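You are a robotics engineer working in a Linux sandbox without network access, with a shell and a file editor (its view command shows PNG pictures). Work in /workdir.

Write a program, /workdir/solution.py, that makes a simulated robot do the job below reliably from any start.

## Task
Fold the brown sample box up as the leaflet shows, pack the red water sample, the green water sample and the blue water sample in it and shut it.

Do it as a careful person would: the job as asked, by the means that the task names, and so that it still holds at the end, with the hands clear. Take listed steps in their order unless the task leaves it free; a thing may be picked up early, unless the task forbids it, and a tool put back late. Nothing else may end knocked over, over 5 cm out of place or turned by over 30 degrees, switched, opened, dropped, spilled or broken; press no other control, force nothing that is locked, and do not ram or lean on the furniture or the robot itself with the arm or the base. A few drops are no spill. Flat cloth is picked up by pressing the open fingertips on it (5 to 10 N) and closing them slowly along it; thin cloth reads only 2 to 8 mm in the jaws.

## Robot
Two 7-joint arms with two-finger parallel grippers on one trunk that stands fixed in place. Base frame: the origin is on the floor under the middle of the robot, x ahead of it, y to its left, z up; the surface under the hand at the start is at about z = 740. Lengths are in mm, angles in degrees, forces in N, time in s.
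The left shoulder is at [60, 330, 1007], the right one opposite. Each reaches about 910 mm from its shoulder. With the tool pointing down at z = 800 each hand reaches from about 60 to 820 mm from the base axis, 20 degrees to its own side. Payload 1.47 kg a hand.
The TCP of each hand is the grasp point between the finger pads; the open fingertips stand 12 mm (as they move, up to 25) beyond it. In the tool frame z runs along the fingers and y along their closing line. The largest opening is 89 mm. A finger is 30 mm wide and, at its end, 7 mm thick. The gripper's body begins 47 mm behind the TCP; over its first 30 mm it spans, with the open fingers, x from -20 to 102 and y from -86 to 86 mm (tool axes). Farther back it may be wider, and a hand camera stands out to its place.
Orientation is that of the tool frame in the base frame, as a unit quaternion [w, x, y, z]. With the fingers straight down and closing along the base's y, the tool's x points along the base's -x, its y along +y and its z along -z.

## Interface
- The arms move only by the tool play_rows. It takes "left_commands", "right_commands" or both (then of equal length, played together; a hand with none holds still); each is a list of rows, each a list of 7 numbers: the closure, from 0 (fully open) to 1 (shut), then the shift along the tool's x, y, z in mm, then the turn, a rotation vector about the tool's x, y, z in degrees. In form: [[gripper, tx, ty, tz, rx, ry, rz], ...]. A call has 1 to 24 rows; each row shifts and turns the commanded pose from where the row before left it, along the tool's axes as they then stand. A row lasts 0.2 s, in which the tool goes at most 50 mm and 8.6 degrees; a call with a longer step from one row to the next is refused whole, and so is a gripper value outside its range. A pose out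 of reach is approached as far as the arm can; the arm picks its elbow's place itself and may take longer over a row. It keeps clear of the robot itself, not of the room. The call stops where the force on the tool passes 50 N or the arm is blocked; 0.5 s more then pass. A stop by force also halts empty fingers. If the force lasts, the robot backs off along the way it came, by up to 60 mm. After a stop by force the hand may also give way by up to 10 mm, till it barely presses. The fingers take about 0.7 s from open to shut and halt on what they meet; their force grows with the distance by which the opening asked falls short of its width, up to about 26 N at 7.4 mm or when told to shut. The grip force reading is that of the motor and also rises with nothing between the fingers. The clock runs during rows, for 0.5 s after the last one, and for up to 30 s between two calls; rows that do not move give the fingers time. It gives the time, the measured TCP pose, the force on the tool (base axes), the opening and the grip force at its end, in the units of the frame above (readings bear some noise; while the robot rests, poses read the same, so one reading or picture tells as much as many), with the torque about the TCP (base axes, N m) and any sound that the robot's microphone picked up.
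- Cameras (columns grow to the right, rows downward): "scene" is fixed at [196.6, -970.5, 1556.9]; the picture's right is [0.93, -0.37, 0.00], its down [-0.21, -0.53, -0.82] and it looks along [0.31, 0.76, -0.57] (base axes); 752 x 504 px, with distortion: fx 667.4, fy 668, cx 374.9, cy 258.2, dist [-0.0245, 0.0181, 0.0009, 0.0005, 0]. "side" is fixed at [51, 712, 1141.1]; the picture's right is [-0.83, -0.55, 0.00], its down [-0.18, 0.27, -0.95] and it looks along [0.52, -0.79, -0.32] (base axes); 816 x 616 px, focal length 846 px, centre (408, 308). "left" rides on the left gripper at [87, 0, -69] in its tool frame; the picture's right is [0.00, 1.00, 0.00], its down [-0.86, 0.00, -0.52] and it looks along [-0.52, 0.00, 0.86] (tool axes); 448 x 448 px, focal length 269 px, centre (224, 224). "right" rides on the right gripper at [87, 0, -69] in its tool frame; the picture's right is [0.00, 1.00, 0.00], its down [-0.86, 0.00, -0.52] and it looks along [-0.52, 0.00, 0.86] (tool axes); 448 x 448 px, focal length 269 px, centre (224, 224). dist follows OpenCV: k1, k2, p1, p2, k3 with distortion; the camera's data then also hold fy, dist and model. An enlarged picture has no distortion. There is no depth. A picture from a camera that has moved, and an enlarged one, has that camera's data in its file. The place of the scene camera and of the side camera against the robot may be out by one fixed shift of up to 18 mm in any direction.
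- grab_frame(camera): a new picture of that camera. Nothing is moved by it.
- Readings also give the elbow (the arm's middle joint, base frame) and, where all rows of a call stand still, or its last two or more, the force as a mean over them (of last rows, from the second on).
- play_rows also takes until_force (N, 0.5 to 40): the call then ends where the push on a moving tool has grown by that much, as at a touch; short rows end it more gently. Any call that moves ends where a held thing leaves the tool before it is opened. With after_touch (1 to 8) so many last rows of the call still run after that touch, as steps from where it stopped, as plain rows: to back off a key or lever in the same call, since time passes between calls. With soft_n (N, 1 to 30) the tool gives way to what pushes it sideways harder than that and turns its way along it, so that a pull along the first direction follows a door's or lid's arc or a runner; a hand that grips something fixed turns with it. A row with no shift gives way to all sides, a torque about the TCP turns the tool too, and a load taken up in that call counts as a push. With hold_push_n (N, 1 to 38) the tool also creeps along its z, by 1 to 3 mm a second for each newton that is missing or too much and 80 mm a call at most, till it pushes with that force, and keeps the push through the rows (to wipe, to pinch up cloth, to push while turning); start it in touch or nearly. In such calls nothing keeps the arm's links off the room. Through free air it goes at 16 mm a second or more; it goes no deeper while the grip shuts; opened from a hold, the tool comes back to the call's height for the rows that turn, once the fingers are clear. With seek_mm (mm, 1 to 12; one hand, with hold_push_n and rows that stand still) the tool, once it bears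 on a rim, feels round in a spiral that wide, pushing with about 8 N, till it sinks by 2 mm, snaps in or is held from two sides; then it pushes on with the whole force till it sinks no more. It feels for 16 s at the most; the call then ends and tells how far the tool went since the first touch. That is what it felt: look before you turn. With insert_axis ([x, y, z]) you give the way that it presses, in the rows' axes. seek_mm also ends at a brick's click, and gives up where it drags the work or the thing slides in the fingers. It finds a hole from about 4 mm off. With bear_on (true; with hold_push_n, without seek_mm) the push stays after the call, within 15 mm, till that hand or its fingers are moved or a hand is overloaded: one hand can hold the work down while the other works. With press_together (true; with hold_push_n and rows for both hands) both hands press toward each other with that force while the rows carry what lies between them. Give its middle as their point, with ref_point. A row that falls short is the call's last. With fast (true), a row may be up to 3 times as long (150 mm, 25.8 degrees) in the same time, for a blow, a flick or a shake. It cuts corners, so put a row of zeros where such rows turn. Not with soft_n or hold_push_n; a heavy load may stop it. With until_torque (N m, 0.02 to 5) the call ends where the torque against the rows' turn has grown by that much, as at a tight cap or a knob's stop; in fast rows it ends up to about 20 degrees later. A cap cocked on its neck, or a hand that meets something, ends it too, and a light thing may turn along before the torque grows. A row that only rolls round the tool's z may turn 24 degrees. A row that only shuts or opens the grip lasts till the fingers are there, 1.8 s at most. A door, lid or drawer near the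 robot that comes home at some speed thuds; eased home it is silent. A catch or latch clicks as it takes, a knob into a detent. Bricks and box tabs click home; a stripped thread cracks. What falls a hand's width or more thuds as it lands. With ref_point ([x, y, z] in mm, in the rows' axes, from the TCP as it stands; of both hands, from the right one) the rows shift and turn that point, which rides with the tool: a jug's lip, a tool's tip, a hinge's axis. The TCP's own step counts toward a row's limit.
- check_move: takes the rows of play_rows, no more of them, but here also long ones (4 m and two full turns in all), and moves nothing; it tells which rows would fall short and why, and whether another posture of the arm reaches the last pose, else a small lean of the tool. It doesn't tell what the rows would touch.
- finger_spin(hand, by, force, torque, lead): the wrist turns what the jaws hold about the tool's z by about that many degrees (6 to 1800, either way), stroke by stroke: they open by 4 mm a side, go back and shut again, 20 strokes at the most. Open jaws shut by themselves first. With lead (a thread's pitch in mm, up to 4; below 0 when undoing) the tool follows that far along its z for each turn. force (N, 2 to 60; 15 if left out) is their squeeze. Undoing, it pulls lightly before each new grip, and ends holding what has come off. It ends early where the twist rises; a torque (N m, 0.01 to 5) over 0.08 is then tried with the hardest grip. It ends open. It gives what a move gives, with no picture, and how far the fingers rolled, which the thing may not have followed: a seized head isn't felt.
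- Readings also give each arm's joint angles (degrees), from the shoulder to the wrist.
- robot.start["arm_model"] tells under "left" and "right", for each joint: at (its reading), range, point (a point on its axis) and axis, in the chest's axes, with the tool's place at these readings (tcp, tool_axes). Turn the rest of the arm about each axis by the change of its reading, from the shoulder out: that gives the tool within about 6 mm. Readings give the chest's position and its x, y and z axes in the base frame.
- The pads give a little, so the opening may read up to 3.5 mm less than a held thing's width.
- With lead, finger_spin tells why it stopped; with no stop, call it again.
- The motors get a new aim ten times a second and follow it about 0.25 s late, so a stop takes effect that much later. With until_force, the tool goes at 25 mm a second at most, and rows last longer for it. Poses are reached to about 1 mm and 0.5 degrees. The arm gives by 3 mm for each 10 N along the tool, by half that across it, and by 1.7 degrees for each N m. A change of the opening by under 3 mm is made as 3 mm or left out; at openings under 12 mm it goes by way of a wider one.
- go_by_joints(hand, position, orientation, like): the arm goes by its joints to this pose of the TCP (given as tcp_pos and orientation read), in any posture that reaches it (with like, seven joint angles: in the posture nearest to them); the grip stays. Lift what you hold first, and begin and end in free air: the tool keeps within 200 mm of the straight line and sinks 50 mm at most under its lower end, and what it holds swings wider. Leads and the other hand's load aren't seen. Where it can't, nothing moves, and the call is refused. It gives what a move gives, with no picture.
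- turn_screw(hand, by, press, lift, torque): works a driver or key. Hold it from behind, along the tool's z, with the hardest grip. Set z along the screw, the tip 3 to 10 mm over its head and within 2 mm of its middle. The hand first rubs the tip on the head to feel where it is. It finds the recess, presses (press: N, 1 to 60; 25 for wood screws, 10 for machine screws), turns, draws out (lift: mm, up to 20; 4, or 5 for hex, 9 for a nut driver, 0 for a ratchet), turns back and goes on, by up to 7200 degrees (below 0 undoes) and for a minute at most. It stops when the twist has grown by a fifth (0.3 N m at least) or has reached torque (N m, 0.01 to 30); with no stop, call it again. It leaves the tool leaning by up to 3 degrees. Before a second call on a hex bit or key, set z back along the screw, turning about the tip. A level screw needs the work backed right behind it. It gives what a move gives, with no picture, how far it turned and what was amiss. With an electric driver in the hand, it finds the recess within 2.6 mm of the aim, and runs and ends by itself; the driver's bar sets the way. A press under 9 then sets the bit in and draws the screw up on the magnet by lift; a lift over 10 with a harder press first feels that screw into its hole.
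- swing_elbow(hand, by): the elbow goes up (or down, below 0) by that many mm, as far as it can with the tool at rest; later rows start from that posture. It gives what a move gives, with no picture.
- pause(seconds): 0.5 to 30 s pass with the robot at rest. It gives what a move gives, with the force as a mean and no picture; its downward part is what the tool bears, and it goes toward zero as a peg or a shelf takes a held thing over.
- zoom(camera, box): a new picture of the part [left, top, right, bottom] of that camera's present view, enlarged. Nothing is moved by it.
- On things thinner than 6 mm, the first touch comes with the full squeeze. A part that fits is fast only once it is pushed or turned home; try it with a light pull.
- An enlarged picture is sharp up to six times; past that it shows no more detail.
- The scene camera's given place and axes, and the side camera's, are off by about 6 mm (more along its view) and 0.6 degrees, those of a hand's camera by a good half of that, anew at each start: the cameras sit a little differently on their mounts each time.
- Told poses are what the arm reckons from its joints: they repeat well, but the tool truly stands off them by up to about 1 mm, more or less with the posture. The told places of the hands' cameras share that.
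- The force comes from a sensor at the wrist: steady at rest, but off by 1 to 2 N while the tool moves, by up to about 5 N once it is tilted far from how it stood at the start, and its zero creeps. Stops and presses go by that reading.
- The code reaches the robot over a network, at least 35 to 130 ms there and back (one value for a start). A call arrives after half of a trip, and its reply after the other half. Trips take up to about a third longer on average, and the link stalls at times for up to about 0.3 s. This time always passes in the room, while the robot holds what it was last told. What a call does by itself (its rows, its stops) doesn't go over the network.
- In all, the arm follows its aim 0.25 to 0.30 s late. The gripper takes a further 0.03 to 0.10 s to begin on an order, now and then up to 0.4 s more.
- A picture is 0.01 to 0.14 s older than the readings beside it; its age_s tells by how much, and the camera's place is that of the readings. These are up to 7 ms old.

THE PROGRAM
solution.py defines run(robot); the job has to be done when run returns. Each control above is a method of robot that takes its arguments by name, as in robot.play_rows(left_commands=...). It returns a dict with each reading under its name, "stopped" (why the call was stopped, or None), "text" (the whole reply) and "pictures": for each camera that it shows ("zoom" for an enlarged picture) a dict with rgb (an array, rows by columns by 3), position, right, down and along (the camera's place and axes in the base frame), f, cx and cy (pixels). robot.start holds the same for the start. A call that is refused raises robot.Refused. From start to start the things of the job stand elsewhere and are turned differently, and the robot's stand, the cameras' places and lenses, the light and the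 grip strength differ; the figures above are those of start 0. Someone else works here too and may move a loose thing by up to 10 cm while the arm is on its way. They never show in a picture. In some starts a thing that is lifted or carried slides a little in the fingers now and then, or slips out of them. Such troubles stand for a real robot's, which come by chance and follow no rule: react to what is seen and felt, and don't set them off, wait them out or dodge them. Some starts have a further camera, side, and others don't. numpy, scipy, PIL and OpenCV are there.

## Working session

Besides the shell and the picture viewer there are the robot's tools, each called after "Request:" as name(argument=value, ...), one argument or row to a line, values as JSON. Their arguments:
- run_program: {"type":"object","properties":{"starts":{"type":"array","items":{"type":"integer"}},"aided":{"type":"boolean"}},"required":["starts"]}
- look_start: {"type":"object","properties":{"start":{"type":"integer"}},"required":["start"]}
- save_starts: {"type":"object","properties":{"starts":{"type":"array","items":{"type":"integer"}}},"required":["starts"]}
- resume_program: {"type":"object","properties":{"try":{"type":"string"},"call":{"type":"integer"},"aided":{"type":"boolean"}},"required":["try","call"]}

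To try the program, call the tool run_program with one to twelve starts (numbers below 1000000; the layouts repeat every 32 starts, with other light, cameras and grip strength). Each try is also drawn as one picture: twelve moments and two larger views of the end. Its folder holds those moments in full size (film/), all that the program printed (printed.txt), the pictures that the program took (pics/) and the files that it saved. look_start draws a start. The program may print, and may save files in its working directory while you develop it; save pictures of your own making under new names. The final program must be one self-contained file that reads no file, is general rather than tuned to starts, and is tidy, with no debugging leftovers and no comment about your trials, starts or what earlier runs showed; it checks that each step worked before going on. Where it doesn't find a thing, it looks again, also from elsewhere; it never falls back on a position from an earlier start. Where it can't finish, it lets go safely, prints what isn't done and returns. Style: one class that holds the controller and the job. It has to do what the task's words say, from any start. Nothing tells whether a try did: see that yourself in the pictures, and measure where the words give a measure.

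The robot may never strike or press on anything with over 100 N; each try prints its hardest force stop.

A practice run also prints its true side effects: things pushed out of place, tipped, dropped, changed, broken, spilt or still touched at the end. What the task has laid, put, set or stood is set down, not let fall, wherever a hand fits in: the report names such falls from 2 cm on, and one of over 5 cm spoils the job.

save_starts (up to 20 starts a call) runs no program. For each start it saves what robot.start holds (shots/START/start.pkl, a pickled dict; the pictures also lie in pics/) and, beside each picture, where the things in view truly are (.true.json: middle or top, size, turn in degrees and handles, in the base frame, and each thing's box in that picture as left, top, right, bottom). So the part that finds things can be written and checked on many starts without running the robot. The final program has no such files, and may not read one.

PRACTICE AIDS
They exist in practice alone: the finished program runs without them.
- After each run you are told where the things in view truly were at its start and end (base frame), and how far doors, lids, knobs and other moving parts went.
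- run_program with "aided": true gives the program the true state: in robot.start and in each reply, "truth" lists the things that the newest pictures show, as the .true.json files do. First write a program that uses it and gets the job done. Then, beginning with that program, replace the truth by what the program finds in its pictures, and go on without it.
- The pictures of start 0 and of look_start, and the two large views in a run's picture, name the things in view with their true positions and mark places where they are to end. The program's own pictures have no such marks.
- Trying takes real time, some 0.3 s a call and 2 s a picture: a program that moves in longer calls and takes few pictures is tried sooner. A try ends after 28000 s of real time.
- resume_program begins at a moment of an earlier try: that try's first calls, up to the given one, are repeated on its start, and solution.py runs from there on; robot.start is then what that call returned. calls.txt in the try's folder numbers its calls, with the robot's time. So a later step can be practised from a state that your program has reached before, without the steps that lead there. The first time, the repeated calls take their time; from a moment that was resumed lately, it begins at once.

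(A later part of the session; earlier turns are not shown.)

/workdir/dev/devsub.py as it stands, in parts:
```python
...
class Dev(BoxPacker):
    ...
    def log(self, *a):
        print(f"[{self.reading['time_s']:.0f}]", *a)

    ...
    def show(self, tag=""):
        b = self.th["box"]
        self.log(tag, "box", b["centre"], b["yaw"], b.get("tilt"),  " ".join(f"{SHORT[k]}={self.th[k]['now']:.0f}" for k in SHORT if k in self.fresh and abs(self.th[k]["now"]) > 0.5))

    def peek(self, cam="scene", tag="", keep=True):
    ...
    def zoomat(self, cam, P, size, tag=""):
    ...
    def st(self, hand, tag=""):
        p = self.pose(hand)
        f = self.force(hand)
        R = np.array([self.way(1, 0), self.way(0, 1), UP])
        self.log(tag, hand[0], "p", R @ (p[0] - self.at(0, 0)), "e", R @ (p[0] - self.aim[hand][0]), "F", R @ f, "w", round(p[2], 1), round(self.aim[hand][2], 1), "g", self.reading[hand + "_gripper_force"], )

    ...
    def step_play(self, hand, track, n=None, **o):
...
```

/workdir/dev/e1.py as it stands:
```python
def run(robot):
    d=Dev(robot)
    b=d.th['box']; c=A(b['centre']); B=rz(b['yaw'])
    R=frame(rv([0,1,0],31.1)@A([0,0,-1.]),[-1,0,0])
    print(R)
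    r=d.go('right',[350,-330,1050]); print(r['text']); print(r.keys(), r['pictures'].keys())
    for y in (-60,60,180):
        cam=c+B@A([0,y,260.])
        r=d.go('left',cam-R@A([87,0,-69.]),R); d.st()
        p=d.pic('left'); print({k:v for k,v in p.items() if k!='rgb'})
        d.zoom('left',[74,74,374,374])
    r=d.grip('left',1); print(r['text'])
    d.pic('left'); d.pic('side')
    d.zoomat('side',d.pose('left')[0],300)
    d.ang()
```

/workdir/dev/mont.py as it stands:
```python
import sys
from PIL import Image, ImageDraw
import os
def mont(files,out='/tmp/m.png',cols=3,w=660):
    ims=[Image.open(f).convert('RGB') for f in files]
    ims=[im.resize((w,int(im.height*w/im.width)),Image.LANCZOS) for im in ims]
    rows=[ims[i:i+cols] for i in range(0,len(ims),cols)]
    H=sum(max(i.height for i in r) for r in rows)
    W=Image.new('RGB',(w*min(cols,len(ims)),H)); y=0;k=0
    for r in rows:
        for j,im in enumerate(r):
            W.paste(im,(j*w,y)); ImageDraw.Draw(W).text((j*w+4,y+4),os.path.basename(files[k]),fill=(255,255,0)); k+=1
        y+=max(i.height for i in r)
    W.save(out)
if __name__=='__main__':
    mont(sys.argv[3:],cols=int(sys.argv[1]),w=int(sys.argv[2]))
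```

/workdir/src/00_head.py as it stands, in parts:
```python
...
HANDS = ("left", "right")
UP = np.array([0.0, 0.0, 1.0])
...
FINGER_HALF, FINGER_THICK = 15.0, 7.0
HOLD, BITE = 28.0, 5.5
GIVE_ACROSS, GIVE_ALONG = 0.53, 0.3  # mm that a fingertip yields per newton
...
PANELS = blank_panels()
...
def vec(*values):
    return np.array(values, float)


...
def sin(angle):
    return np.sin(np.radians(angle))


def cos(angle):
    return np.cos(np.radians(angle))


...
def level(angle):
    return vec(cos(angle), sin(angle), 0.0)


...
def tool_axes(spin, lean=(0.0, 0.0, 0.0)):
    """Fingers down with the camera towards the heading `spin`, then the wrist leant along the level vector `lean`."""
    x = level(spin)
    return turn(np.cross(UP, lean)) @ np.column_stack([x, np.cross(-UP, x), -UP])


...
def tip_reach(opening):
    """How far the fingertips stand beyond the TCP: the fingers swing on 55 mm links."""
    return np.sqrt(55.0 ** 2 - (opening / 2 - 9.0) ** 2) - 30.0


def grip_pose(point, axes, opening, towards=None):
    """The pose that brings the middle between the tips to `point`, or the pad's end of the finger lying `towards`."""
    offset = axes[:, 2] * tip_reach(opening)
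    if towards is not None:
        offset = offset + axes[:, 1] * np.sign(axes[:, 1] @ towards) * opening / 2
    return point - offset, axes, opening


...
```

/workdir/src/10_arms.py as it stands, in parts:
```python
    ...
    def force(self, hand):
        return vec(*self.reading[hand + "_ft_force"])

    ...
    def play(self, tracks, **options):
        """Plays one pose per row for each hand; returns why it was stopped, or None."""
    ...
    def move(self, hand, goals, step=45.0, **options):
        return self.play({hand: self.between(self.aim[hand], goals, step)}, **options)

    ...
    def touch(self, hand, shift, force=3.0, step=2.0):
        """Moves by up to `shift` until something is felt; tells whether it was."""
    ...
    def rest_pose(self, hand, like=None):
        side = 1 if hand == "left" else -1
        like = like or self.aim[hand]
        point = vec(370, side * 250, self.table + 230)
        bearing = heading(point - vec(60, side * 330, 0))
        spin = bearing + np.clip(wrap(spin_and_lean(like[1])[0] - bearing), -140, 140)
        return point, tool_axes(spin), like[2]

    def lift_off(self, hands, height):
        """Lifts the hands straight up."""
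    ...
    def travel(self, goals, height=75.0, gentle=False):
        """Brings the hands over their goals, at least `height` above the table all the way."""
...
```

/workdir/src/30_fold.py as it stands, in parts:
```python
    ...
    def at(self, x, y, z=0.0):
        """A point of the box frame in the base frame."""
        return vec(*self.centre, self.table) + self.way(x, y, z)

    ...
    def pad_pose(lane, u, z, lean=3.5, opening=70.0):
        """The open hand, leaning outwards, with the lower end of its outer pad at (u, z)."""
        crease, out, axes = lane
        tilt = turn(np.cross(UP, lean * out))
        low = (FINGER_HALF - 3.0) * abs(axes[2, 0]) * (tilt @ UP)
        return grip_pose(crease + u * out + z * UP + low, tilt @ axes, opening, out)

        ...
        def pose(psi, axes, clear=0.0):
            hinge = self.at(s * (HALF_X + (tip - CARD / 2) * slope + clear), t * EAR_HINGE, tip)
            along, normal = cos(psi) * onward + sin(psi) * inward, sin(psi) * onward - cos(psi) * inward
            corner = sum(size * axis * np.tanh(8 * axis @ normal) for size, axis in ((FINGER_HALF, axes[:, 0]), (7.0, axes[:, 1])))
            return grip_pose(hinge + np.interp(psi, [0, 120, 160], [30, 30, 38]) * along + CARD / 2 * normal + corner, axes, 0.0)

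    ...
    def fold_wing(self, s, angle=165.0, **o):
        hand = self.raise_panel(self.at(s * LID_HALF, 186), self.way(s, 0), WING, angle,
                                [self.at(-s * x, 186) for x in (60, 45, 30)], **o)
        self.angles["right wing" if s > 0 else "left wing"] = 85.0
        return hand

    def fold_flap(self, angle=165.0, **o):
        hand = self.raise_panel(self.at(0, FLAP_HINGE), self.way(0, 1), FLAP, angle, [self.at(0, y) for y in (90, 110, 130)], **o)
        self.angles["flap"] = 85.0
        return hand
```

```bash
cd /workdir && cat src/30_fold.py && cat dev/devsub.py && cat exp/e1.py && cat build.py && ls -R src dev exp
```

```text
    # ---- The box as it stands. ----

    def at(self, x, y, z=0.0):
        """A point of the box frame in the base frame."""
        return vec(*self.centre, self.table) + self.way(x, y, z)

    def way(self, x, y, z=0.0):
        return x * level(self.yaw) + y * level(self.yaw + 90) + z * UP

    def folded(self, name, points, angles=None):
        """Where points of a panel of the flat blank are now, in the base frame."""
        angles = {**self.angles, **(angles or {})}
        points = np.column_stack([points, np.zeros(len(points))])
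        while PANELS[name][0]:
            parent, crease, out, _ = PANELS[name]
            pivot = vec(*crease, 0)
            points = (points - pivot) @ turn(np.cross(vec(*out, 0), UP) * angles.get(name, 0.0)).T + pivot
            name = parent
        return self.at(0, 0, CARD / 2) + points @ np.array([self.way(1, 0), self.way(0, 1), UP])

    def box_balls(self):
        """Small balls along the edges of the panels that stand off the table."""
        points = []
        for name, (_, _, _, outline) in PANELS.items():
            corners = self.folded(name, outline)
            for a, b in zip(corners, np.roll(corners, -1, axis=0)):
                points += list(np.linspace(a, b, int(np.linalg.norm(b - a) / 8) + 1, endpoint=False))
        return np.array([(*p, 2.0) for p in points if p[2] > self.table + 10] + [(0, 0, 0, 0)])

    # ---- Folding: one hand bears on the blank while the other works. ----

    @staticmethod
    def tip_pose(point, away, lean, camera):
        """The shut hand, leaning `away`, with the lowest edge of its tip at `point`."""
        corner = (FINGER_HALF if camera % 180 == 0 else FINGER_THICK) * (cos(lean) * away - sin(lean) * UP) * (lean > 0)
        return grip_pose(point - corner, tool_axes(heading(away) + camera, lean * away), 0.0)

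    def hold_options(self, points, away):
        """Poses of the shut hand just over the given points of the blank, leaning `away` more or less."""
        return [[self.tip_pose(point + (CARD + 4.0) * UP, away, lean, camera)]
                for point, lean, camera in itertools.product(points, (0, 15, 30), (0, 90, 180, 270))]

    def begin_pair(self, work_options, hold_options, force=HOLD, then=None):
        """Brings one hand to bear on the blank and the other over its work; returns the latter and its option."""
        choice = self.choose_pair(work_options, hold_options, self.box_balls(), then)
        if choice is None:
            raise Trouble("the hands cannot both reach this part of the box")
        margin, worker, i, holder, j = choice
        self.log("pair", round(margin), worker, i, holder, j)
        self.travel({worker: work_options[i][0], holder: hold_options[j][0]})
        self.move(holder, [hold_options[j][0]])
        self.bear_down(holder, force)
        self.drift = (self.pose(holder)[0] - hold_options[j][0][0]) * [1, 1, 0]
        self.centre = self.centre + self.drift[:2]
        self.log("drift", self.drift)
        self.move(worker, [work_options[i][0]])
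        return worker, i

    # A lane is the upright plane in which a hand works: (point under the crease, way out to the edge, hand's axes).

    @staticmethod
    def lanes(crease, out, asides=(0.0, -20.0, 20.0)):
        """The hand may have its camera to either side and may lean along the crease."""
        return [(crease, out, turn(-aside * out) @ tool_axes(heading(out) + camera)) for aside in asides for camera in (90, 270)]

    @staticmethod
    def pad_pose(lane, u, z, lean=3.5, opening=70.0):
        """The open hand, leaning outwards, with the lower end of its outer pad at (u, z)."""
        crease, out, axes = lane
        tilt = turn(np.cross(UP, lean * out))
        low = (FINGER_HALF - 3.0) * abs(axes[2, 0]) * (tilt @ UP)
        return grip_pose(crease + u * out + z * UP + low, tilt @ axes, opening, out)

    def push_pose(self, lane, lengths, angles, lean, opening, inset=10.0):
        """The outer pad behind a row of panels at the given angles, its tip `inset` short of the free edge."""
        def along(angle):
            return vec(cos(angle), sin(angle))

        slopes = np.cumsum(angles)
        face = max(slopes[-1], 90.0 - lean)
        edge = CARD / 2 * (along(90) + along(slopes[-1] - 90)) + sum(n * along(a) for n, a in zip(lengths, slopes))
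        normal = along(face - 90)
        clear = -min(normal @ (across * along(-lean) + up * along(90 - lean)) for across, up in ((0, 1.4), (2, 0), (7, 0)))
        snug = np.interp(slopes[-1], [40, 70], [2.0, 0.0]) * along(slopes[-1])
        return self.pad_pose(lane, *(edge - snug - inset * along(face) + clear * normal), lean, opening)

    @staticmethod
    def stages(table, steps):
        """Values between the rows of a table, changing by at most `steps` at a time."""
        table = np.array(table, float)
        rows = [table[0]]
        for a, b in zip(table, table[1:]):
            rows += list(np.linspace(a, b, int(np.ceil(np.max(np.abs(b - a) / steps))) + 1)[1:])
        return rows

    def catch_edge(self, hand, lane, reach, angle=45.0):
        """Lifts a flat panel by friction on its edge, so that it stays off the table; returns the corrected lane."""
        crease, out, axes = lane
        for _ in range(3):
            self.move(hand, [self.pad_pose(lane, reach + 7, 5)])
            self.touch(hand, -9 * UP, 2.0)
            floor = self.pose(hand)[0][2] - self.pad_pose(lane, 0, 0)[0][2]
            floor += 0.8 if floor < -0.7 else -0.4
            free = self.force(hand)
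            for depth in (5.0, 8.0, 11.0, 14.0):
                self.move(hand, [self.pad_pose(lane, reach - depth, floor)], 3.0)
                self.st(hand, "bite")
                if (self.force(hand) - free) @ out > 5.5:
                    break
            edge = (self.pose(hand)[0] - self.pad_pose(lane, 0, 0)[0]) @ out
            lifted = [self.pad_pose(lane, edge - reach + (reach - BITE) * cos(a),
                                    floor + (reach - 0.7 * BITE) * sin(a) + 0.06 * min(a, 15)) for a in np.arange(0, angle + 1, 5.0)]
            self.step_play(hand, lifted)
            caught = (self.force(hand) - free) @ (cos(angle) * out + sin(angle) * UP) > 3.0
            self.log("floor", floor, "crease", edge - reach, "caught", caught)
            self.move(hand, [self.pad_pose(lane, reach + 10, reach * sin(angle) + 4)], 12.0)
            if caught:
                return crease + (edge - reach + 1.6) * out + floor * UP, out, axes
        raise Trouble("the edge of the card cannot be lifted")

    def get_behind(self, hand, lane, first):
        """Brings the pad down outside a lifted edge and slides it in to the pose `first`."""
        point, axes, opening = first
        self.move(hand, [(point + 14 * lane[1] + 12 * UP, axes, opening), (point + 10 * lane[1], axes, opening)], 9.0)
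        self.move(hand, [first], 4.0)

    def raise_panel(self, crease, out, reach, angle, hold_points, dwell=0.0, asides=(0.0, -20.0, 20.0)):
        """Takes a flat panel by its edge and bends it over to `angle`."""
        def stroke(lane):
            table = [(np.degrees(np.arcsin(12.5 / reach)), 15, 70), (50, 18, 60), (100, 18, 30), (angle, 10 if angle < 150 else 4, 30)]
            return [self.push_pose(lane, [reach], row[:1], *row[1:]) for row in self.stages(table, [8, 6, 10])]

        lanes = self.lanes(crease, out, asides)
        options = [[self.pad_pose(lane, reach + 7, 5), self.pad_pose(lane, 0.7 * reach, 25), *stroke(lane)[::-7]] for lane in lanes]
        hand, index = self.begin_pair(options, self.hold_options(hold_points, -out))
        lane = self.catch_edge(hand, (crease + self.drift, *lanes[index][1:]), reach)
        track = stroke(lane)
        self.get_behind(hand, lane, track[0])
        self.peek(hand, "rest")
        if self.step_play(hand, track[1:]):
            raise Trouble("the fold is blocked")
        if dwell:
            self.wait(dwell)
        self.move(hand, track[:5:-2], 15.0)
        self.lift_off(HANDS, 75.0)
        return hand

    def fold_side(self, s):
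        name = "right side" if s > 0 else "left side"
        hand = self.raise_panel(self.at(s * HALF_X, 0), self.way(s, 0), WALL, 143.0,
                                [self.at(-s * x, 0) for x in (60, 45, 30)], dwell=15.0)
        self.angles[name] = 83.0
        return hand

    def fold_ear(self, s, t, angle=170.0):
        """Sweeps the ear at the corner (s, t) round its crease until it nearly lies on the side."""
        side = "right" if s > 0 else "left"
        slope = 1 / np.tan(np.radians(self.angles[side + " side"]))
        tip = 10.0
        inward, onward = self.way(-s, 0), self.way(0, t)

        def pose(psi, axes, clear=0.0):
            hinge = self.at(s * (HALF_X + (tip - CARD / 2) * slope + clear), t * EAR_HINGE, tip)
            along, normal = cos(psi) * onward + sin(psi) * inward, sin(psi) * onward - cos(psi) * inward
            corner = sum(size * axis * np.tanh(8 * axis @ normal) for size, axis in ((FINGER_HALF, axes[:, 0]), (7.0, axes[:, 1])))
            return grip_pose(hinge + np.interp(psi, [0, 120, 160], [30, 30, 38]) * along + CARD / 2 * normal + corner, axes, 0.0)

        frames = [tool_axes(self.yaw + camera) for camera in (0, 180)]
        options = [[pose(0, axes, 16 + 35 * slope), pose(90, axes), pose(angle, axes)] for axes in frames]
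        holds = self.hold_options([self.at(0, y) for y in (140, 180, 220)], self.way(0, 1))
        if t > 0:
            holds += self.hold_options([self.at(0, -35)], self.way(0, -1))
        hand, index = self.begin_pair(options, holds, 15.0)
        track = self.between(self.aim[hand], [pose(psi, frames[index]) for psi in np.linspace(0, angle, 14)], 9.0)
        self.step_play(hand, track)
        self.move(hand, [pose(psi, frames[index]) for psi in np.linspace(angle, 70, 6)], 15.0)
        self.lift_off(HANDS, 60.0)
        self.angles[f"{side} {'back' if t > 0 else 'front'} ear"] = 87.0
        return hand

    def roll_front(self):
        """Raises the front wall, rolls its inner part down over the ears and seats the tabs."""
        out, lengths = self.way(0, -1), (43.1, 6.9, 42.0)

        def bend(lane):
            table = [(0, 14, 1, 15, 70), (8, 28, 8, 18, 70), (60, 28, 8, 18, 40), (93, 28, 8, 22, 30), (93, 97, 12, 22, 30),
                     (92, 97, 16, 20, 0), (90, 97, 34, 18, 0)]
            return [self.push_pose(lane, lengths, row[:3], *row[3:]) for row in self.stages(table, [6, 9, 9, 6, 12])]

        def pinch(lane, x):
            table = [(40, 22, 20, FULL_OPEN), (20, 26, 28, FULL_OPEN), (1.5, 38, 32, FULL_OPEN), (1.5, 38, 32, 54),
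                     (1.5, 28, 28, 47), (1.5, 16, 24, 40), (1.5, 13, 15, 30), (1.5, 12, 6, 17), (1.5, 12, 0, 4)]
            lane = (lane[0] + self.way(x, 0), out, turn(-20.0 * np.sign(x) * out) @ lane[2])
            return [self.pad_pose(lane, *row) for row in self.stages(table, [6, 4, 5, 7])]

        def presses(x):
            return [[self.tip_pose(self.at(-1.2 * x, -62.5, 56), self.way(-np.sign(x) * sin(aside), cos(aside)), lean, camera)]
                    for aside, lean, camera in itertools.product((50, 90), (20, 35, 50), (0, 90, 180, 270))]

        plans = list(itertools.product(self.lanes(self.at(0, -HALF_Y), out, [0.0]), (-45, 45)))
        options = [[self.pad_pose(lane, 99, 5), *bend(lane)[::-7], *pinch(lane, x)[::-9][::-1]] for lane, x in plans]
        hand, index = self.begin_pair(options, self.hold_options([self.at(0, y) for y in (35, 50)], -out),
                                      then=[presses(x) for _, x in plans])
        lane, x = plans[index]
        lane = self.catch_edge(hand, (self.at(0, -109.6), *lane[1:]), 48.9, 55.0)
        lane = (lane[0] - 43.1 * out, *lane[1:])
        track = bend(lane)
        self.get_behind(hand, lane, track[0])
        self.peek(hand, "rest")
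        self.step_play(hand, track[1:])
        self.wait(3.0)
        self.move(hand, track[:8:-2], 15.0)
        track = pinch(lane, x)
        point, axes, opening = track[0]
        self.move(hand, [self.shifted(hand, 25 * out + 35 * UP), (point + 15 * out + 65 * UP, axes, opening)], 25.0)
        self.move(hand, [track[0]], 20.0)
        self.chunk = 6
        self.step_play(hand, track[1:] + track[-1:] * 2)
        self.seat_tabs(hand, presses(x))
        self.step_play(hand, [self.pose(hand)[:2] + (24.0,)])
        self.lift_off(HANDS, 70.0)
        return hand

    def seat_tabs(self, pincher, options):
        """Presses on the wall top, beside the hand that pinches the wall, until the tabs click into their slots."""
        hand = HANDS[pincher == "left"]
        scores = self.beside(hand, options, pincher, self.pose(pincher))
        self.log("seat", np.argmax(scores), max(scores))
        goal = options[int(np.argmax(scores))][0]
        self.travel({hand: goal}, 65.0)
        self.move(hand, [goal], 10.0)
        self.touch(hand, -14 * UP, 3.0)
        for _ in range(4):
            self.move(hand, [self.shifted(hand, -3.5 * UP)], 2.0)
            self.st(hand, "press")
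            heard = "click" in self.reading["text"]
            self.peek(pincher)
            if heard:
                break
        self.lift_off([hand], 70.0)

    def fold_wing(self, s, angle=165.0, **o):
        hand = self.raise_panel(self.at(s * LID_HALF, 186), self.way(s, 0), WING, angle,
                                [self.at(-s * x, 186) for x in (60, 45, 30)], **o)
        self.angles["right wing" if s > 0 else "left wing"] = 85.0
        return hand

    def fold_flap(self, angle=165.0, **o):
        hand = self.raise_panel(self.at(0, FLAP_HINGE), self.way(0, 1), FLAP, angle, [self.at(0, y) for y in (90, 110, 130)], **o)
        self.angles["flap"] = 85.0
        return hand


np.set_printoptions(precision=1, suppress=True, linewidth=200)
MODEL = __MODEL__
SHORT = {'left side':'Ls','right side':'Rs','left front ear':'Lf','right front ear':'Rf','left back ear':'Lb','right back ear':'Rb','front wall':'A','wall top':'B','inner wall':'C','back wall':'D','lid':'L','left lid wing':'Lw','right lid wing':'Rw','lid flap':'F'}


class Dev(BoxPacker):
    def __init__(self, robot):
        self.robot = robot
        self.model = robot.start.get("arm_model", MODEL)
        self.table = 740.0
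        self.th, self.fresh, self.angles = {}, [], {}
        start = robot.start
        if "left_tcp_pos" not in start:
            robot.start = robot.pause(seconds=0.5)
        self.init_arms()
        robot.start = start
        for h in HANDS:
            w = self.aim[h][2]
            self.aim[h] = self.aim[h][:2] + (0.0 if w < 2 else FULL_OPEN if w > 87 else w,)
        self.note(robot.start)
        if "box" not in self.th:
            self.peek("scene")
        self.angles = {k: v["now"] for k, v in self.th.items() if "now" in v}

    def room_gap(self, balls):
        return 100.0

    def log(self, *a):
        print(f"[{self.reading['time_s']:.0f}]", *a)

    def note(self, r):
        t = r.get("truth")
        if t:
            if isinstance(t, dict):
                t = t.get("things", [])
            self.fresh = [x["name"].replace("brown sample box", "").strip() or "box" for x in t]
            self.th.update(zip(self.fresh, t))
            if "box" in self.fresh:
                self.centre, self.yaw = vec(*self.th["box"]["centre"][:2]), self.th["box"]["yaw"]

    def show(self, tag=""):
        b = self.th["box"]
        self.log(tag, "box", b["centre"], b["yaw"], b.get("tilt"),  " ".join(f"{SHORT[k]}={self.th[k]['now']:.0f}" for k in SHORT if k in self.fresh and abs(self.th[k]["now"]) > 0.5))

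    def peek(self, cam="scene", tag="", keep=True):
        old = getattr(self, "centre", None), getattr(self, "yaw", None)
        r = self.robot.grab_frame(camera=cam)
        self.note(r)
        self.show(tag)
        if keep and old[0] is not None:
            self.centre, self.yaw = old
        return r["pictures"][cam]

    def zoomat(self, cam, P, size, tag=""):
        if not hasattr(self, "cams"):
            self.cams = dict(self.robot.start.get("pictures") or {})
        if cam not in self.cams:
            self.cams[cam] = self.robot.grab_frame(camera=cam)["pictures"][cam]
        c = self.cams[cam]
        d = P - np.array(c["position"]); z = d @ c["along"]
        u = c["cx"] + c["f"] * (d @ c["right"]) / z; v = c["cy"] + c["f"] * (d @ c["down"]) / z
        H, W = c["rgb"].shape[:2]; w = size * c["f"] / z / 2; hh = w * H / W
        old = self.centre, self.yaw
        r = self.robot.zoom(camera=cam, box=[int(x) for x in (max(0, u - w), max(0, v - hh), min(W, u + w), min(H, v + hh))])
        self.note(r)
        self.show(tag)
        self.centre, self.yaw = old

    def st(self, hand, tag=""):
        p = self.pose(hand)
        f = self.force(hand)
        R = np.array([self.way(1, 0), self.way(0, 1), UP])
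        self.log(tag, hand[0], "p", R @ (p[0] - self.at(0, 0)), "e", R @ (p[0] - self.aim[hand][0]), "F", R @ f, "w", round(p[2], 1), round(self.aim[hand][2], 1), "g", self.reading[hand + "_gripper_force"], )

    def play(self, tracks, **o):
        stop = super().play(tracks, **o)
        if stop and "as much as was asked" not in stop:
            self.log("STOP", stop[:110])
        for l in self.reading["text"].split("\n"):
            if any(w in l.lower() for w in ("sound", "click", "heard", "thud")):
                self.log("SOUND", l)
        return stop

    def step_play(self, hand, track, n=None, **o):
        n = n or getattr(self, "chunk", 99)
        for k in range(0, len(track), n):
            stop = self.stroke(hand, track[k:k + n], **o)
            self.st(hand, f"row{k + n}")
            if getattr(self, "peeking", False):
                self.peek(hand)
            if stop:
                return stop
def run(robot):
    d = Dev(robot)
    d.angles.update({k: 90 for k in PANELS if "side" in k or "ear" in k or k in ("front wall", "wall top", "inner wall")})
    d.show()
    d.peek(d.fold_wing(1, asides=(20, -20)), "free", keep=False)
    d.peek(d.fold_wing(-1, asides=(20, -20)), "free", keep=False)
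    d.peek(d.fold_flap(asides=(25, -25)), "free", keep=False)
    d.travel({h: d.rest_pose(h) for h in HANDS})
    d.zoomat("scene", d.at(0, 80, 20), 450)
#!/usr/bin/env python3
"""build.py [experiment.py]: solution.py = src/*.py (+ dev subclass + experiment)"""
import sys,glob,pickle,json
parts=[open(p).read() for p in sorted(glob.glob('/workdir/src/[0-8]*.py'))]
if len(sys.argv)>1:
    m=pickle.load(open('/workdir/shots/3/start.pkl','rb'))['arm_model']
    parts.append(open('/workdir/dev/devsub.py').read().replace('__MODEL__',repr(m)))
    parts+=['\n\n'+open(a).read() for a in sys.argv[1:]]
else:
    parts.append(open('/workdir/src/90_run.py').read())
open('/workdir/solution.py','w').write(''.join(parts))
compile(''.join(parts),'solution.py','exec')
dev:
base.py
devsub.py
e1.py
e2.py
e3.py
e4.py
e5.py
mont.py
offline.py
old_fold_v1.py
vis.py

exp:
catch.py
e1.py
e2.py

src:
00_head.py
10_arms.py
30_fold.py
```

```bash
cd /workdir && cat exp/catch.py && cat last.sh && cat dev/offline.py && cat truth.py && cat runs/031_start3/calls.txt | tail -8
```

```text
def run(robot):
    d = Dev(robot)
    d.show()
    seed = int(abs(robot.start["pictures"]["scene"]["position"][0]) * 100)
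    rng = np.random.default_rng(seed)
    s = 1
    crease, out, reach = d.at(s * LID_HALF, 186), d.way(s, 0), WING
    lanes = d.lanes(crease, out, [0.0])
    options = [[d.pad_pose(l, reach + 7, 5), d.pad_pose(l, reach + 7, 5, 25)] for l in lanes]
    hand, index = d.begin_pair(options, d.hold_options([d.at(-s * x, 186) for x in (60, 45)], -out))
    d.peek(hand, "held", keep=False)
    crease = d.at(s * LID_HALF, 186)
    conds = [(3.5, 0, -.4, 7, 70), (3.5, 0, -1.6, 7, 70), (2.2, 0, -.4, 7, 88), (8, 0, -.4, 7, 70), (15, 0, -.4, 7, 70), (25, 0, -.4, 7, 70), (3.5, 0, -.4, 14, 70),
             (3.5, 0, -.4, 3.5, 70), (3.5, -20, -1.6, 7, 70), (12, -20, -.4, 7, 70), (3.5, -8, -.4, 7, 70), (8, 0, -1.6, 12, 70)]
    for k in rng.permutation(len(conds)):
        lean, aside, dz, F, w = conds[k]
        lane = d.lanes(crease, out, [aside])[index]
        P = lambda u, z: d.pad_pose(lane, u, z, lean, w)
        d.move(hand, [P(reach + 5, 12), P(reach + 5, 3.5 + 7 * sin(lean))])
        d.touch(hand, -7 * UP, 2.0)
        floor = d.pose(hand)[0][2] - P(0, 0)[0][2]
        free = d.force(hand)
        u = reach - 0.6 * F
        d.move(hand, [P(u, floor + dz)], 3.0)
        f = (d.force(hand) - free) @ out
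        if f < F - 1.5:
            u -= 0.8 * (F - f)
            d.move(hand, [P(u, floor + dz)], 3.0)
        f1 = d.force(hand) - free
        at = d.pose(hand)[0] - P(0, 0)[0]
        d.move(hand, [P(u, floor + 6)], 2.0)
        f2 = d.force(hand) - free
        d.note(robot.grab_frame(camera=hand))
        ang = d.th.get("right lid wing", {}).get("now")
        print("RES", k, conds[k], "floor %.1f edge %.1f z %.1f F %.1f %.1f -> %.1f %.1f" % (floor, at @ out - reach, at[2] - floor, f1 @ out, f1[2], f2 @ out, f2[2]), ang, "right lid wing" in d.fresh)
        d.move(hand, [P(reach + 6, floor + 9)], 8.0)
#!/bin/bash
# montage of the pictures of the last run
d=$(ls -d runs/* | sort | tail -1); echo $d
python3 dev/mont.py ${1:-3} ${2:-600} $(ls $d/pics/*.png | grep -v /000_ | grep "${3:-.}" | tail -${4:-12})
import pickle,sys,types,numpy as np
sys.path.insert(0,'/workdir')
def load(path='/workdir/solution.py'):
    m=types.ModuleType('sol'); exec(compile(open(path).read(),path,'exec'),m.__dict__); return m
class Fake:
    def __init__(s,n): s.start=pickle.load(open(f'/workdir/shots/{n}/start.pkl','rb'))
def make(S,n=3,centre=(422,-26),yaw=-91):
    d=S.Dev.__new__(S.Dev); d.robot=Fake(n); d.model=d.robot.start['arm_model']; d.table=740.; d.angles={}
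    d.init_arms(); d.centre=np.array(centre,float); d.yaw=yaw
    return d
import json,pickle,os
def load(s):
    th={}
    for c in ['scene','left','right','side']:
        p=f'/workdir/shots/{s}/pics/000_{c}.true.json'
        if os.path.exists(p):
            for t in json.load(open(p))['things']: th[t['name']]=t
    d=pickle.load(open(f'/workdir/shots/{s}/start.pkl','rb'))
    return d,th
136 222.9 s grab_frame
137 222.9 s grab_frame
138 223.0 s zoom
139 224.2 s play_rows
140 224.2 s grab_frame
141 225.2 s play_rows
142 225.3 s grab_frame
143 225.3 s zoom
```

```bash
cd /workdir && python3 - <<'EOF'
p='src/30_fold.py'
s=open(p).read()
old=s[s.index("            free = self.force(hand)\n            for depth in (5.0"):s.index("            self.step_play(hand, lifted)")]
new='''            free, depth = self.force(hand), 4.5
            for _ in range(5):
                self.move(hand, [self.pad_pose(lane, reach - depth, floor)], 3.0)
                self.st(hand, "bite")
                push = (self.force(hand) - free) @ out
                if push > BITE - 1.5:
                    break
                depth += 0.7 * (BITE - push)
            edge = (self.pose(hand)[0] - self.pad_pose(lane, 0, 0)[0]) @ out
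            give = edge - reach + depth
            lifted = [self.pad_pose(lane, edge - reach + (reach - give) * cos(a),
                                    floor + (reach - 0.4 * push) * sin(a) + 0.06 * min(a, 15)) for a in np.arange(0, angle + 1, 5.0)]
'''
s=s.replace(old,new)
s=s.replace("def pad_pose(lane, u, z, lean=3.5, opening=70.0)","def pad_pose(lane, u, z, lean=6.0, opening=70.0)")
open(p,'w').write(s)
p='src/00_head.py'
s=open(p).read()
s=s.replace("HOLD, BITE = 28.0, 5.5","HOLD, BITE = 28.0, 9.5")
open(p,'w').write(s)
EOF
cat > exp/e1.py <<'EOF'
def run(robot):
    d = Dev(robot)
    d.angles.update({k: 90 for k in PANELS if "side" in k or "ear" in k or k in ("front wall", "wall top", "inner wall")})
    d.show()
    d.peek(d.fold_wing(1), "free", keep=False)
    d.peek(d.fold_wing(-1), "free", keep=False)
    d.peek(d.fold_flap(asides=(25, -25)), "free", keep=False)
    d.travel({h: d.rest_pose(h) for h in HANDS})
    d.zoomat("scene", d.at(0, 80, 20), 450)
EOF
python3 build.py exp/e1.py
```

```text
(no output)
```

Request:
resume_program(
  try="runs/031_start3",
  call=142,
  aided=true,
)

```text
start 3: the program crashed; ended at 264 s after 28 calls; force stops 0; side effects: sample box lid is still touched; picture: runs/034_start3/film.png
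truly, at the start (base frame, mm): brown sample box middle [411.0, -29.0, 741.0], turned -90.0 degrees; red water sample middle [525.0, -215.0, 754.0], turned 37.0 degrees; brown sample box inside top [412.0, -29.0, 743.0], turned -90.0 degrees; green water sample middle [722.0, -172.0, 754.0], turned 161.0 degrees; blue water sample middle [650.0, 210.0, 754.0], turned 4.0 degrees; brown sample box right side middle [411.0, -132.0, 741.0], turned to 0.0 degrees (shut 90.0, open 0.0); brown sample box right back ear middle [498.0, -132.0, 741.0], turned to 0.0 degrees (shut 90.0, open 0.0); brown sample box right front ear middle [320.0, -132.0, 741.0], turned to -0.0 degrees (shut 90.0, open 0.0); brown sample box left side middle [411.0, 74.0, 741.0], turned to 0.0 degrees (shut 90.0, open 0.0); brown sample box left front ear middle [320.0, 74.0, 741.0], turned to -0.0 degrees (shut 90.0, open 0.0); brown sample box right lid wing middle [585.0, -122.0, 741.0], turned to 0.0 degrees (shut 90.0, open 0.0); brown sample box left back ear middle [498.0, 74.0, 741.0], turned to 0.0 degrees (shut 90.0, open 0.0); brown sample box front wall middle [322.0, -29.0, 741.0], turned to -0.0 degrees (shut 90.0, open 0.0); brown sample box back wall middle [499.0, -29.0, 741.0], turned to -0.0 degrees (shut 90.0, open 0.0); brown sample box wall top middle [298.0, -29.0, 741.0], turned to -0.0 degrees (shut 90.0, open 0.0); brown sample box inner wall middle [273.0, -29.0, 741.0], turned to -0.0 degrees (shut 90.0, open 0.0)
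truly, at the end (base frame, mm): brown sample box middle [432.0, -24.0, 742.0], turned -91.0 degrees; red water sample middle [525.0, -215.0, 754.0], turned 37.0 degrees; brown sample box inside top [433.0, -24.0, 743.0], turned -91.0 degrees; green water sample middle [722.0, -172.0, 754.0], turned 161.0 degrees; blue water sample middle [650.0, 210.0, 754.0], turned 4.0 degrees; brown sample box right lid wing middle [605.0, -117.0, 749.0], turned to 28.6 degrees (shut 90.0, open 0.0); brown sample box left lid wing middle [607.0, 67.0, 742.0], turned to 0.5 degrees (shut 90.0, open 0.0); brown sample box lid middle [603.0, -26.0, 741.0], turned to 0.1 degrees (shut 90.0, open 0.0); brown sample box lid flap middle [682.0, -27.0, 741.0], turned to 0.3 degrees (shut 90.0, open 0.0); brown sample box back wall middle [520.0, -25.0, 742.0], turned to -0.1 degrees (shut 90.0, open 0.0); brown sample box left back ear middle [497.0, 33.0, 763.0], turned to 86.3 degrees (shut 90.0, open 0.0); brown sample box right back ear middle [495.0, -82.0, 763.0], turned to 87.7 degrees (shut 90.0, open 0.0); brown sample box right side middle [431.0, -105.0, 763.0], turned to 89.2 degrees (shut 90.0, open 0.0); brown sample box left side middle [433.0, 58.0, 763.0], turned to 89.2 degrees (shut 90.0, open 0.0); brown sample box right front ear middle [368.0, -78.0, 763.0], turned to 89.5 degrees (shut 90.0, open 0.0); brown sample box inner wall middle [372.0, -23.0, 764.0], turned to 90.2 degrees (shut 90.0, open 0.0)
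truly, parts that move: brown sample box right side turns from 90 (shut) to 0 (open) degrees: 0 at the start, 0 to 89.3 on the way, 89.2 at the end; brown sample box right back ear turns from 90 (shut) to 0 (open) degrees: 0 at the start, 0 to 87.7 on the way, 87.7 at the end; brown sample box right front ear turns from 90 (shut) to 0 (open) degrees: -0 at the start, -0 to 89.5 on the way, 89.5 at the end; brown sample box left side turns from 90 (shut) to 0 (open) degrees: 0 at the start, 0 to 89.3 on the way, 89.2 at the end; brown sample box left front ear turns from 90 (shut) to 0 (open) degrees: -0 at the start, -0 to -0 on the way, -0 at the end; brown sample box right lid wing turns from 90 (shut) to 0 (open) degrees: 0 at the start, 0 to 62.2 on the way, 28.6 at the end; brown sample box left back ear turns from 90 (shut) to 0 (open) degrees: 0 at the start, 0 to 86.4 on the way, 86.3 at the end; brown sample box front wall turns from 90 (shut) to 0 (open) degrees: -0 at the start, -0 to 89.3 on the way, 89.3 at the end
[225]  box [428.0, -22.0, 742.0] -91.0 0 Ls=89 Rs=89 Rf=90 Lb=86 Rb=88 A=89 B=89 C=90
[225] pair 26 right 0 left 8
[232] drift [ 2.9 -1.7 -0. ]
[237] bite r p [ 76.8 185.4  22.2] e [ 2.2 -0.6  0.1] F [ 2.9 -0.8  1.4] w 70.7 70.0 g 2.0
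[238] bite r p [ 75.9 186.2  21.7] e [ 6.   0.2 -0.4] F [ 7.9 -2.1  1.1] w 71.8 70.0 g 4.6
[239] bite r p [ 75.9 186.3  21.7] e [ 7.2  0.3 -0.4] F [ 8.  -2.   1.2] w 71.8 70.0 g 4.2
[240] bite r p [ 75.7 186.5  21.6] e [ 8.2  0.5 -0.5] F [ 9.4 -2.1  1.5] w 72.1 70.0 g 5.4
[242] row99 r p [ 66.6 186.8  45.1] e [ 6.9  0.8 -0. ] F [ 4.1 -0.6  0.1] w 71.0 70.0 g 2.6
[242] floor 0.0761818489229199 crease -3.448316776098327 caught False
[247] bite r p [ 75.8 185.8  22.3] e [ 1.2 -0.2  0.4] F [2.7 0.6 0.7] w 70.7 70.0 g 1.9
[248] bite r p [ 74.6 185.7  22. ] e [ 4.7 -0.3  0.1] F [ 7.1 -0.9  1.3] w 71.8 70.0 g 4.0
[249] bite r p [ 74.2 185.8  21.8] e [ 6.  -0.2 -0.1] F [ 9.5 -2.1  2. ] w 72.1 70.0 g 5.2
[252] row99 r p [ 62.1 185.5  43.3] e [ 2.4 -0.5 -1.5] F [ 4.6  1.2 -1.3] w 70.7 70.0 g 2.1
[252] floor -0.12381815107712557 crease -4.937616874970541 caught False
[258] bite r p [ 75.4 185.4  22.4] e [ 0.8 -0.6  0.2] F [ 0.8 -0.2  1.2] w 70.3 70.0 g 1.4
[259] bite r p [ 72.3 186.5  22.4] e [3.7 0.5 0.2] F [ 4.6 -1.2  1.8] w 71.0 70.0 g 2.7
[260] bite r p [ 71.7 186.8  22.9] e [6.4 0.8 0.7] F [ 7.3 -1.7  2.5] w 71.8 70.0 g 4.7
[260] bite r p [ 71.3 186.9  22.9] e [7.4 0.9 0.7] F [ 8.9 -1.9  3. ] w 72.1 70.0 g 5.2
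[263] row99 r p [ 58.4 185.5  43.2] e [ 2.6 -0.5 -2.1] F [ 2.9  0.4 -2.4] w 70.3 70.0 g 0.9
[263] floor 0.17618184892294264 crease -7.856372838005079 caught False
Traceback (most recent call last):
  File "solution.py", line 798, in run
    d.peek(d.fold_wing(1), "free", keep=False)
           ~~~~~~~~~~~^^^
  File "solution.py", line 689, in fold_wing
    hand = self.raise_panel(self.at(s * LID_HALF, 186), self.way(s, 0), WING, angle,
  File "solution.py", line 582, in raise_panel
    lane = self.catch_edge(hand, (crease + self.drift, *lanes[index][1:]), reach)
  File "solution.py", line 565, in catch_edge
    raise Trouble("the edge of the card cannot be lifted")
<run_path>.Trouble: the edge of the card cannot be lifted
```

```bash
cd /workdir && python3 - <<'EOF'
p='src/30_fold.py'
s=open(p).read()
s=s.replace("caught = (self.force(hand) - free) @ (cos(angle) * out + sin(angle) * UP) > 3.0","caught = (self.force(hand) - free) @ out > 1.8")
s=s.replace("if push > BITE - 1.5:","if push > BITE - 2.0:")
open(p,'w').write(s)
EOF
python3 build.py exp/e1.py
```

```text
(no output)
```

Request:
resume_program(
  try="runs/031_start3",
  call=142,
  aided=true,
)

```text
start 3: the program crashed; ended at 292 s after 44 calls; force stops 0; side effects: sample box lid is still touched; picture: runs/035_start3/film.png
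truly, at the start (base frame, mm): brown sample box middle [411.0, -29.0, 741.0], turned -90.0 degrees; red water sample middle [525.0, -215.0, 754.0], turned 37.0 degrees; brown sample box inside top [412.0, -29.0, 743.0], turned -90.0 degrees; green water sample middle [722.0, -172.0, 754.0], turned 161.0 degrees; blue water sample middle [650.0, 210.0, 754.0], turned 4.0 degrees; brown sample box right side middle [411.0, -132.0, 741.0], turned to 0.0 degrees (shut 90.0, open 0.0); brown sample box right back ear middle [498.0, -132.0, 741.0], turned to 0.0 degrees (shut 90.0, open 0.0); brown sample box right front ear middle [320.0, -132.0, 741.0], turned to -0.0 degrees (shut 90.0, open 0.0); brown sample box left side middle [411.0, 74.0, 741.0], turned to 0.0 degrees (shut 90.0, open 0.0); brown sample box left front ear middle [320.0, 74.0, 741.0], turned to -0.0 degrees (shut 90.0, open 0.0); brown sample box right lid wing middle [585.0, -122.0, 741.0], turned to 0.0 degrees (shut 90.0, open 0.0); brown sample box left back ear middle [498.0, 74.0, 741.0], turned to 0.0 degrees (shut 90.0, open 0.0); brown sample box front wall middle [322.0, -29.0, 741.0], turned to -0.0 degrees (shut 90.0, open 0.0); brown sample box back wall middle [499.0, -29.0, 741.0], turned to -0.0 degrees (shut 90.0, open 0.0); brown sample box wall top middle [298.0, -29.0, 741.0], turned to -0.0 degrees (shut 90.0, open 0.0); brown sample box inner wall middle [273.0, -29.0, 741.0], turned to -0.0 degrees (shut 90.0, open 0.0)
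truly, at the end (base frame, mm): brown sample box middle [435.0, -22.0, 742.0], turned -90.0 degrees; red water sample middle [525.0, -215.0, 754.0], turned 37.0 degrees; brown sample box inside top [436.0, -22.0, 743.0], turned -90.0 degrees; green water sample middle [722.0, -172.0, 754.0], turned 161.0 degrees; blue water sample middle [650.0, 210.0, 754.0], turned 4.0 degrees; brown sample box right lid wing middle [608.0, -103.0, 757.0], turned to 81.3 degrees (shut 90.0, open 0.0); brown sample box left lid wing middle [609.0, 69.0, 743.0], turned to 5.0 degrees (shut 90.0, open 0.0); brown sample box lid middle [606.0, -24.0, 741.0], turned to 0.1 degrees (shut 90.0, open 0.0); brown sample box lid flap middle [684.0, -24.0, 741.0], turned to 0.3 degrees (shut 90.0, open 0.0); brown sample box back wall middle [523.0, -23.0, 741.0], turned to -0.1 degrees (shut 90.0, open 0.0); brown sample box left back ear middle [500.0, 34.0, 763.0], turned to 86.3 degrees (shut 90.0, open 0.0); brown sample box right back ear middle [498.0, -80.0, 763.0], turned to 87.6 degrees (shut 90.0, open 0.0); brown sample box left side middle [435.0, 59.0, 763.0], turned to 89.2 degrees (shut 90.0, open 0.0); brown sample box right side middle [434.0, -104.0, 763.0], turned to 89.2 degrees (shut 90.0, open 0.0); brown sample box inner wall middle [375.0, -22.0, 764.0], turned to 90.2 degrees (shut 90.0, open 0.0); brown sample box right front ear middle [371.0, -77.0, 763.0], turned to 89.5 degrees (shut 90.0, open 0.0)
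truly, parts that move: brown sample box right side turns from 90 (shut) to 0 (open) degrees: 0 at the start, 0 to 89.3 on the way, 89.2 at the end; brown sample box right back ear turns from 90 (shut) to 0 (open) degrees: 0 at the start, 0 to 87.7 on the way, 87.6 at the end; brown sample box right front ear turns from 90 (shut) to 0 (open) degrees: -0 at the start, -0 to 89.5 on the way, 89.5 at the end; brown sample box left side turns from 90 (shut) to 0 (open) degrees: 0 at the start, 0 to 89.3 on the way, 89.2 at the end; brown sample box left front ear turns from 90 (shut) to 0 (open) degrees: -0 at the start, -0 to -0 on the way, -0 at the end; brown sample box right lid wing turns from 90 (shut) to 0 (open) degrees: 0 at the start, 0 to 158.3 on the way, 81.3 at the end; brown sample box left back ear turns from 90 (shut) to 0 (open) degrees: 0 at the start, 0 to 86.4 on the way, 86.3 at the end; brown sample box front wall turns from 90 (shut) to 0 (open) degrees: -0 at the start, -0 to 89.3 on the way, 89.3 at the end
.1 -1.1  1. ] w 71.8 70.0 g 4.5
[241] floor -0.12381815107712557 crease -4.14995540335153 caught True
[246] rest box [431.0, -23.0, 742.0] -91.0 0 Ls=89 Rs=89 Rf=90 Lb=86 Rb=88 C=90 Rw=16
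[250] row99 r p [ 37.6 187.9  37.4] e [0.3 1.9 3.2] F [ 1.3 -0.7  3.3] w 30.1 30.0 g 1.2
[254] free box [430.0, -23.0, 742.0] -90.0 0 Ls=89 Rs=89 Lb=86 Rb=88 B=89 C=90 Rw=81
[254] pair 27 left 5 right 20
[260] drift [ 3.7  0.3 -0. ]
[266] bite l p [-77.4 179.3  26.1] e [-2.4 -0.4 -0.4] F [-2.7 -1.2  2.4] w 70.7 70.0 g 1.7
[267] bite l p [-76.8 179.6  26. ] e [-6.1 -0.1 -0.5] F [-6.1 -2.5  2.7] w 71.8 70.0 g 4.2
[268] bite l p [-76.4 179.8  25.7] e [-7.6  0.1 -0.8] F [-8.2 -2.8  3. ] w 72.1 70.0 g 5.7
[270] row99 l p [-61.8 179.1  49.6] e [-1.  -0.6 -0. ] F [-0.1 -1.2 -0.2] w 70.0 70.0 g 0.0
[270] floor 1.5019880290164793 crease -3.07354602238388 caught False
[277] bite l p [-77.2 179.1  26.1] e [-2.2 -0.6 -0.3] F [-3.6 -2.2  1.7] w 71.0 70.0 g 2.3
[278] bite l p [-76.4 179.6  25.7] e [-5.3 -0.1 -0.7] F [-7.5 -3.8  3. ] w 72.1 70.0 g 4.9
[280] row99 l p [-62.4 179.2  49.8] e [ 0.  -0.5 -0. ] F [ 0.1 -0.9  0.1] w 70.0 70.0 g 0.0
[280] floor 1.4019880290164566 crease -3.07354602238388 caught False
[286] bite l p [-77.4 179.8  26.5] e [-2.4  0.1  0.4] F [-2.4 -1.7  0.2] w 70.7 70.0 g 1.9
[287] bite l p [-76.3 180.3  26. ] e [-6.3  0.6 -0.1] F [-6.7 -3.9  1.6] w 71.8 70.0 g 4.9
[288] bite l p [-76.  180.6  25.7] e [-8.   0.9 -0.4] F [-8.6 -4.2  2.6] w 72.1 70.0 g 5.1
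[290] row99 l p [-60.9 179.9  50.1] e [-0.8  0.2  0.8] F [ 0.1 -0.8  0. ] w 70.0 70.0 g 0.1
[290] floor 1.101988029016502 crease -3.4735460223838857 caught False
Traceback (most recent call last):
  File "solution.py", line 799, in run
    d.peek(d.fold_wing(-1), "free", keep=False)
           ~~~~~~~~~~~^^^^
  File "solution.py", line 689, in fold_wing
    hand = self.raise_panel(self.at(s * LID_HALF, 186), self.way(s, 0), WING, angle,
  File "solution.py", line 582, in raise_panel
    lane = self.catch_edge(hand, (crease + self.drift, *lanes[index][1:]), reach)
  File "solution.py", line 565, in catch_edge
    raise Trouble("the edge of the card cannot be lifted")
<run_path>.Trouble: the edge of the card cannot be lifted
```

```bash
cd /workdir && grep -n "" runs/035_start3/calls.txt | sed -n '1,5p;140,175p'; cat runs/035_start3/printed.txt | head -30
```

```text
1:1 3.4 s play_rows
2:2 4.3 s play_rows
3:3 6.0 s play_rows
4:4 6.9 s play_rows
5:5 7.7 s play_rows
140:140 224.2 s grab_frame
141:141 225.2 s play_rows
142:142 225.3 s grab_frame
143:143 228.5 s play_rows
144:144 229.3 s play_rows
145:145 230.3 s play_rows
146:146 231.9 s play_rows
147:147 232.9 s play_rows
148:148 233.7 s play_rows
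149:149 235.2 s play_rows
150:150 236.6 s play_rows
151:151 237.6 s play_rows
152:152 238.5 s play_rows
153:153 241.1 s play_rows
154:154 243.1 s play_rows
155:155 244.4 s play_rows
156:156 245.6 s play_rows
157:157 245.7 s grab_frame
158:158 250.3 s play_rows
159:159 252.5 s play_rows
160:160 253.7 s play_rows
161:161 253.7 s grab_frame
162:162 254.6 s play_rows
163:163 257.8 s play_rows
164:164 258.9 s play_rows
165:165 260.5 s play_rows
166:166 262.3 s play_rows
167:167 263.3 s play_rows
168:168 264.7 s play_rows
169:169 266.1 s play_rows
170:170 267.1 s play_rows
171:171 267.9 s play_rows
172:172 270.5 s play_rows
173:173 272.5 s play_rows
174:174 274.1 s play_rows
175:175 275.4 s play_rows
[225]  box [428.0, -22.0, 742.0] -91.0 0 Ls=89 Rs=89 Rf=90 Lb=86 Rb=88 A=89 B=89 C=90
[225] pair 26 right 0 left 8
[232] drift [ 1.2 -2.1 -0. ]
[237] bite r p [ 76.2 185.9  22.3] e [ 1.6 -0.1  0.4] F [ 2.5 -0.8 -0.2] w 70.3 70.0 g 1.3
[238] bite r p [ 75.2 186.2  21.9] e [5.5 0.2 0. ] F [ 7.4 -1.2  0.7] w 71.8 70.0 g 4.3
[238] bite r p [ 75.  186.5  21.7] e [ 6.8  0.5 -0.2] F [ 8.6 -1.   1.3] w 71.8 70.0 g 4.8
[241] row99 r p [ 66.  186.8  45.1] e [ 6.1  0.8 -0. ] F [ 8.1 -1.1  1. ] w 71.8 70.0 g 4.5
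[241] floor -0.12381815107712557 crease -4.14995540335153 caught True
[246] rest box [431.0, -23.0, 742.0] -91.0 0 Ls=89 Rs=89 Rf=90 Lb=86 Rb=88 C=90 Rw=16
[250] row99 r p [ 37.6 187.9  37.4] e [0.3 1.9 3.2] F [ 1.3 -0.7  3.3] w 30.1 30.0 g 1.2
[254] free box [430.0, -23.0, 742.0] -90.0 0 Ls=89 Rs=89 Lb=86 Rb=88 B=89 C=90 Rw=81
[254] pair 27 left 5 right 20
[260] drift [ 3.7  0.3 -0. ]
[266] bite l p [-77.4 179.3  26.1] e [-2.4 -0.4 -0.4] F [-2.7 -1.2  2.4] w 70.7 70.0 g 1.7
[267] bite l p [-76.8 179.6  26. ] e [-6.1 -0.1 -0.5] F [-6.1 -2.5  2.7] w 71.8 70.0 g 4.2
[268] bite l p [-76.4 179.8  25.7] e [-7.6  0.1 -0.8] F [-8.2 -2.8  3. ] w 72.1 70.0 g 5.7
[270] row99 l p [-61.8 179.1  49.6] e [-1.  -0.6 -0. ] F [-0.1 -1.2 -0.2] w 70.0 70.0 g 0.0
[270] floor 1.5019880290164793 crease -3.07354602238388 caught False
[277] bite l p [-77.2 179.1  26.1] e [-2.2 -0.6 -0.3] F [-3.6 -2.2  1.7] w 71.0 70.0 g 2.3
[278] bite l p [-76.4 179.6  25.7] e [-5.3 -0.1 -0.7] F [-7.5 -3.8  3. ] w 72.1 70.0 g 4.9
[280] row99 l p [-62.4 179.2  49.8] e [ 0.  -0.5 -0. ] F [ 0.1 -0.9  0.1] w 70.0 70.0 g 0.0
[280] floor 1.4019880290164566 crease -3.07354602238388 caught False
[286] bite l p [-77.4 179.8  26.5] e [-2.4  0.1  0.4] F [-2.4 -1.7  0.2] w 70.7 70.0 g 1.9
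[287] bite l p [-76.3 180.3  26. ] e [-6.3  0.6 -0.1] F [-6.7 -3.9  1.6] w 71.8 70.0 g 4.9
[288] bite l p [-76.  180.6  25.7] e [-8.   0.9 -0.4] F [-8.6 -4.2  2.6] w 72.1 70.0 g 5.1
[290] row99 l p [-60.9 179.9  50.1] e [-0.8  0.2  0.8] F [ 0.1 -0.8  0. ] w 70.0 70.0 g 0.1
[290] floor 1.101988029016502 crease -3.4735460223838857 caught False
Traceback (most recent call last):
```

```bash
cd /workdir && cat > exp/slide.py <<'EOF'
def run(robot):
    d = Dev(robot)
    d.peek("scene", keep=False)
    hand = "left"
    d.travel({"right": d.rest_pose("right")})
    def spot(y, c, yaw, spin, z):
        p = vec(*c, d.table) + y * level(yaw + 90) + z * UP
        return grip_pose(p, tool_axes(yaw + spin), 88.0)
    for y, dc, dyaw, F in ((130, (-25, 0), 0, 6), (130, (0, 0), 15, 6), (0, (0, 0), -15, 6), (0, (20, 0), 0, 12), (0, (-40, 10), 0, 6)):
        c0, y0 = d.centre.copy(), d.yaw
        goal = spot(y, c0, y0, 90, 7)
        d.travel({hand: goal}, 65)
        d.move(hand, [goal], 20)
        d.touch(hand, -9 * UP, F)
        d.st(hand, "pressed")
        z = d.aim[hand][0][2] - d.table - tip_reach(88.0)
        track = [spot(y, c0 + k * vec(*dc), y0 + k * dyaw, 90, z) for k in np.linspace(0, 1, 9)[1:]]
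        d.play({hand: track[:4]}); d.st(hand, "mid")
        d.play({hand: track[4:]}); d.st(hand, "end")
        d.lift_off([hand], 65)
        d.log("wanted", c0 + dc, y0 + dyaw)
        d.peek(hand, keep=False)
EOF
python3 build.py exp/slide.py
```

```text
(no output)
```

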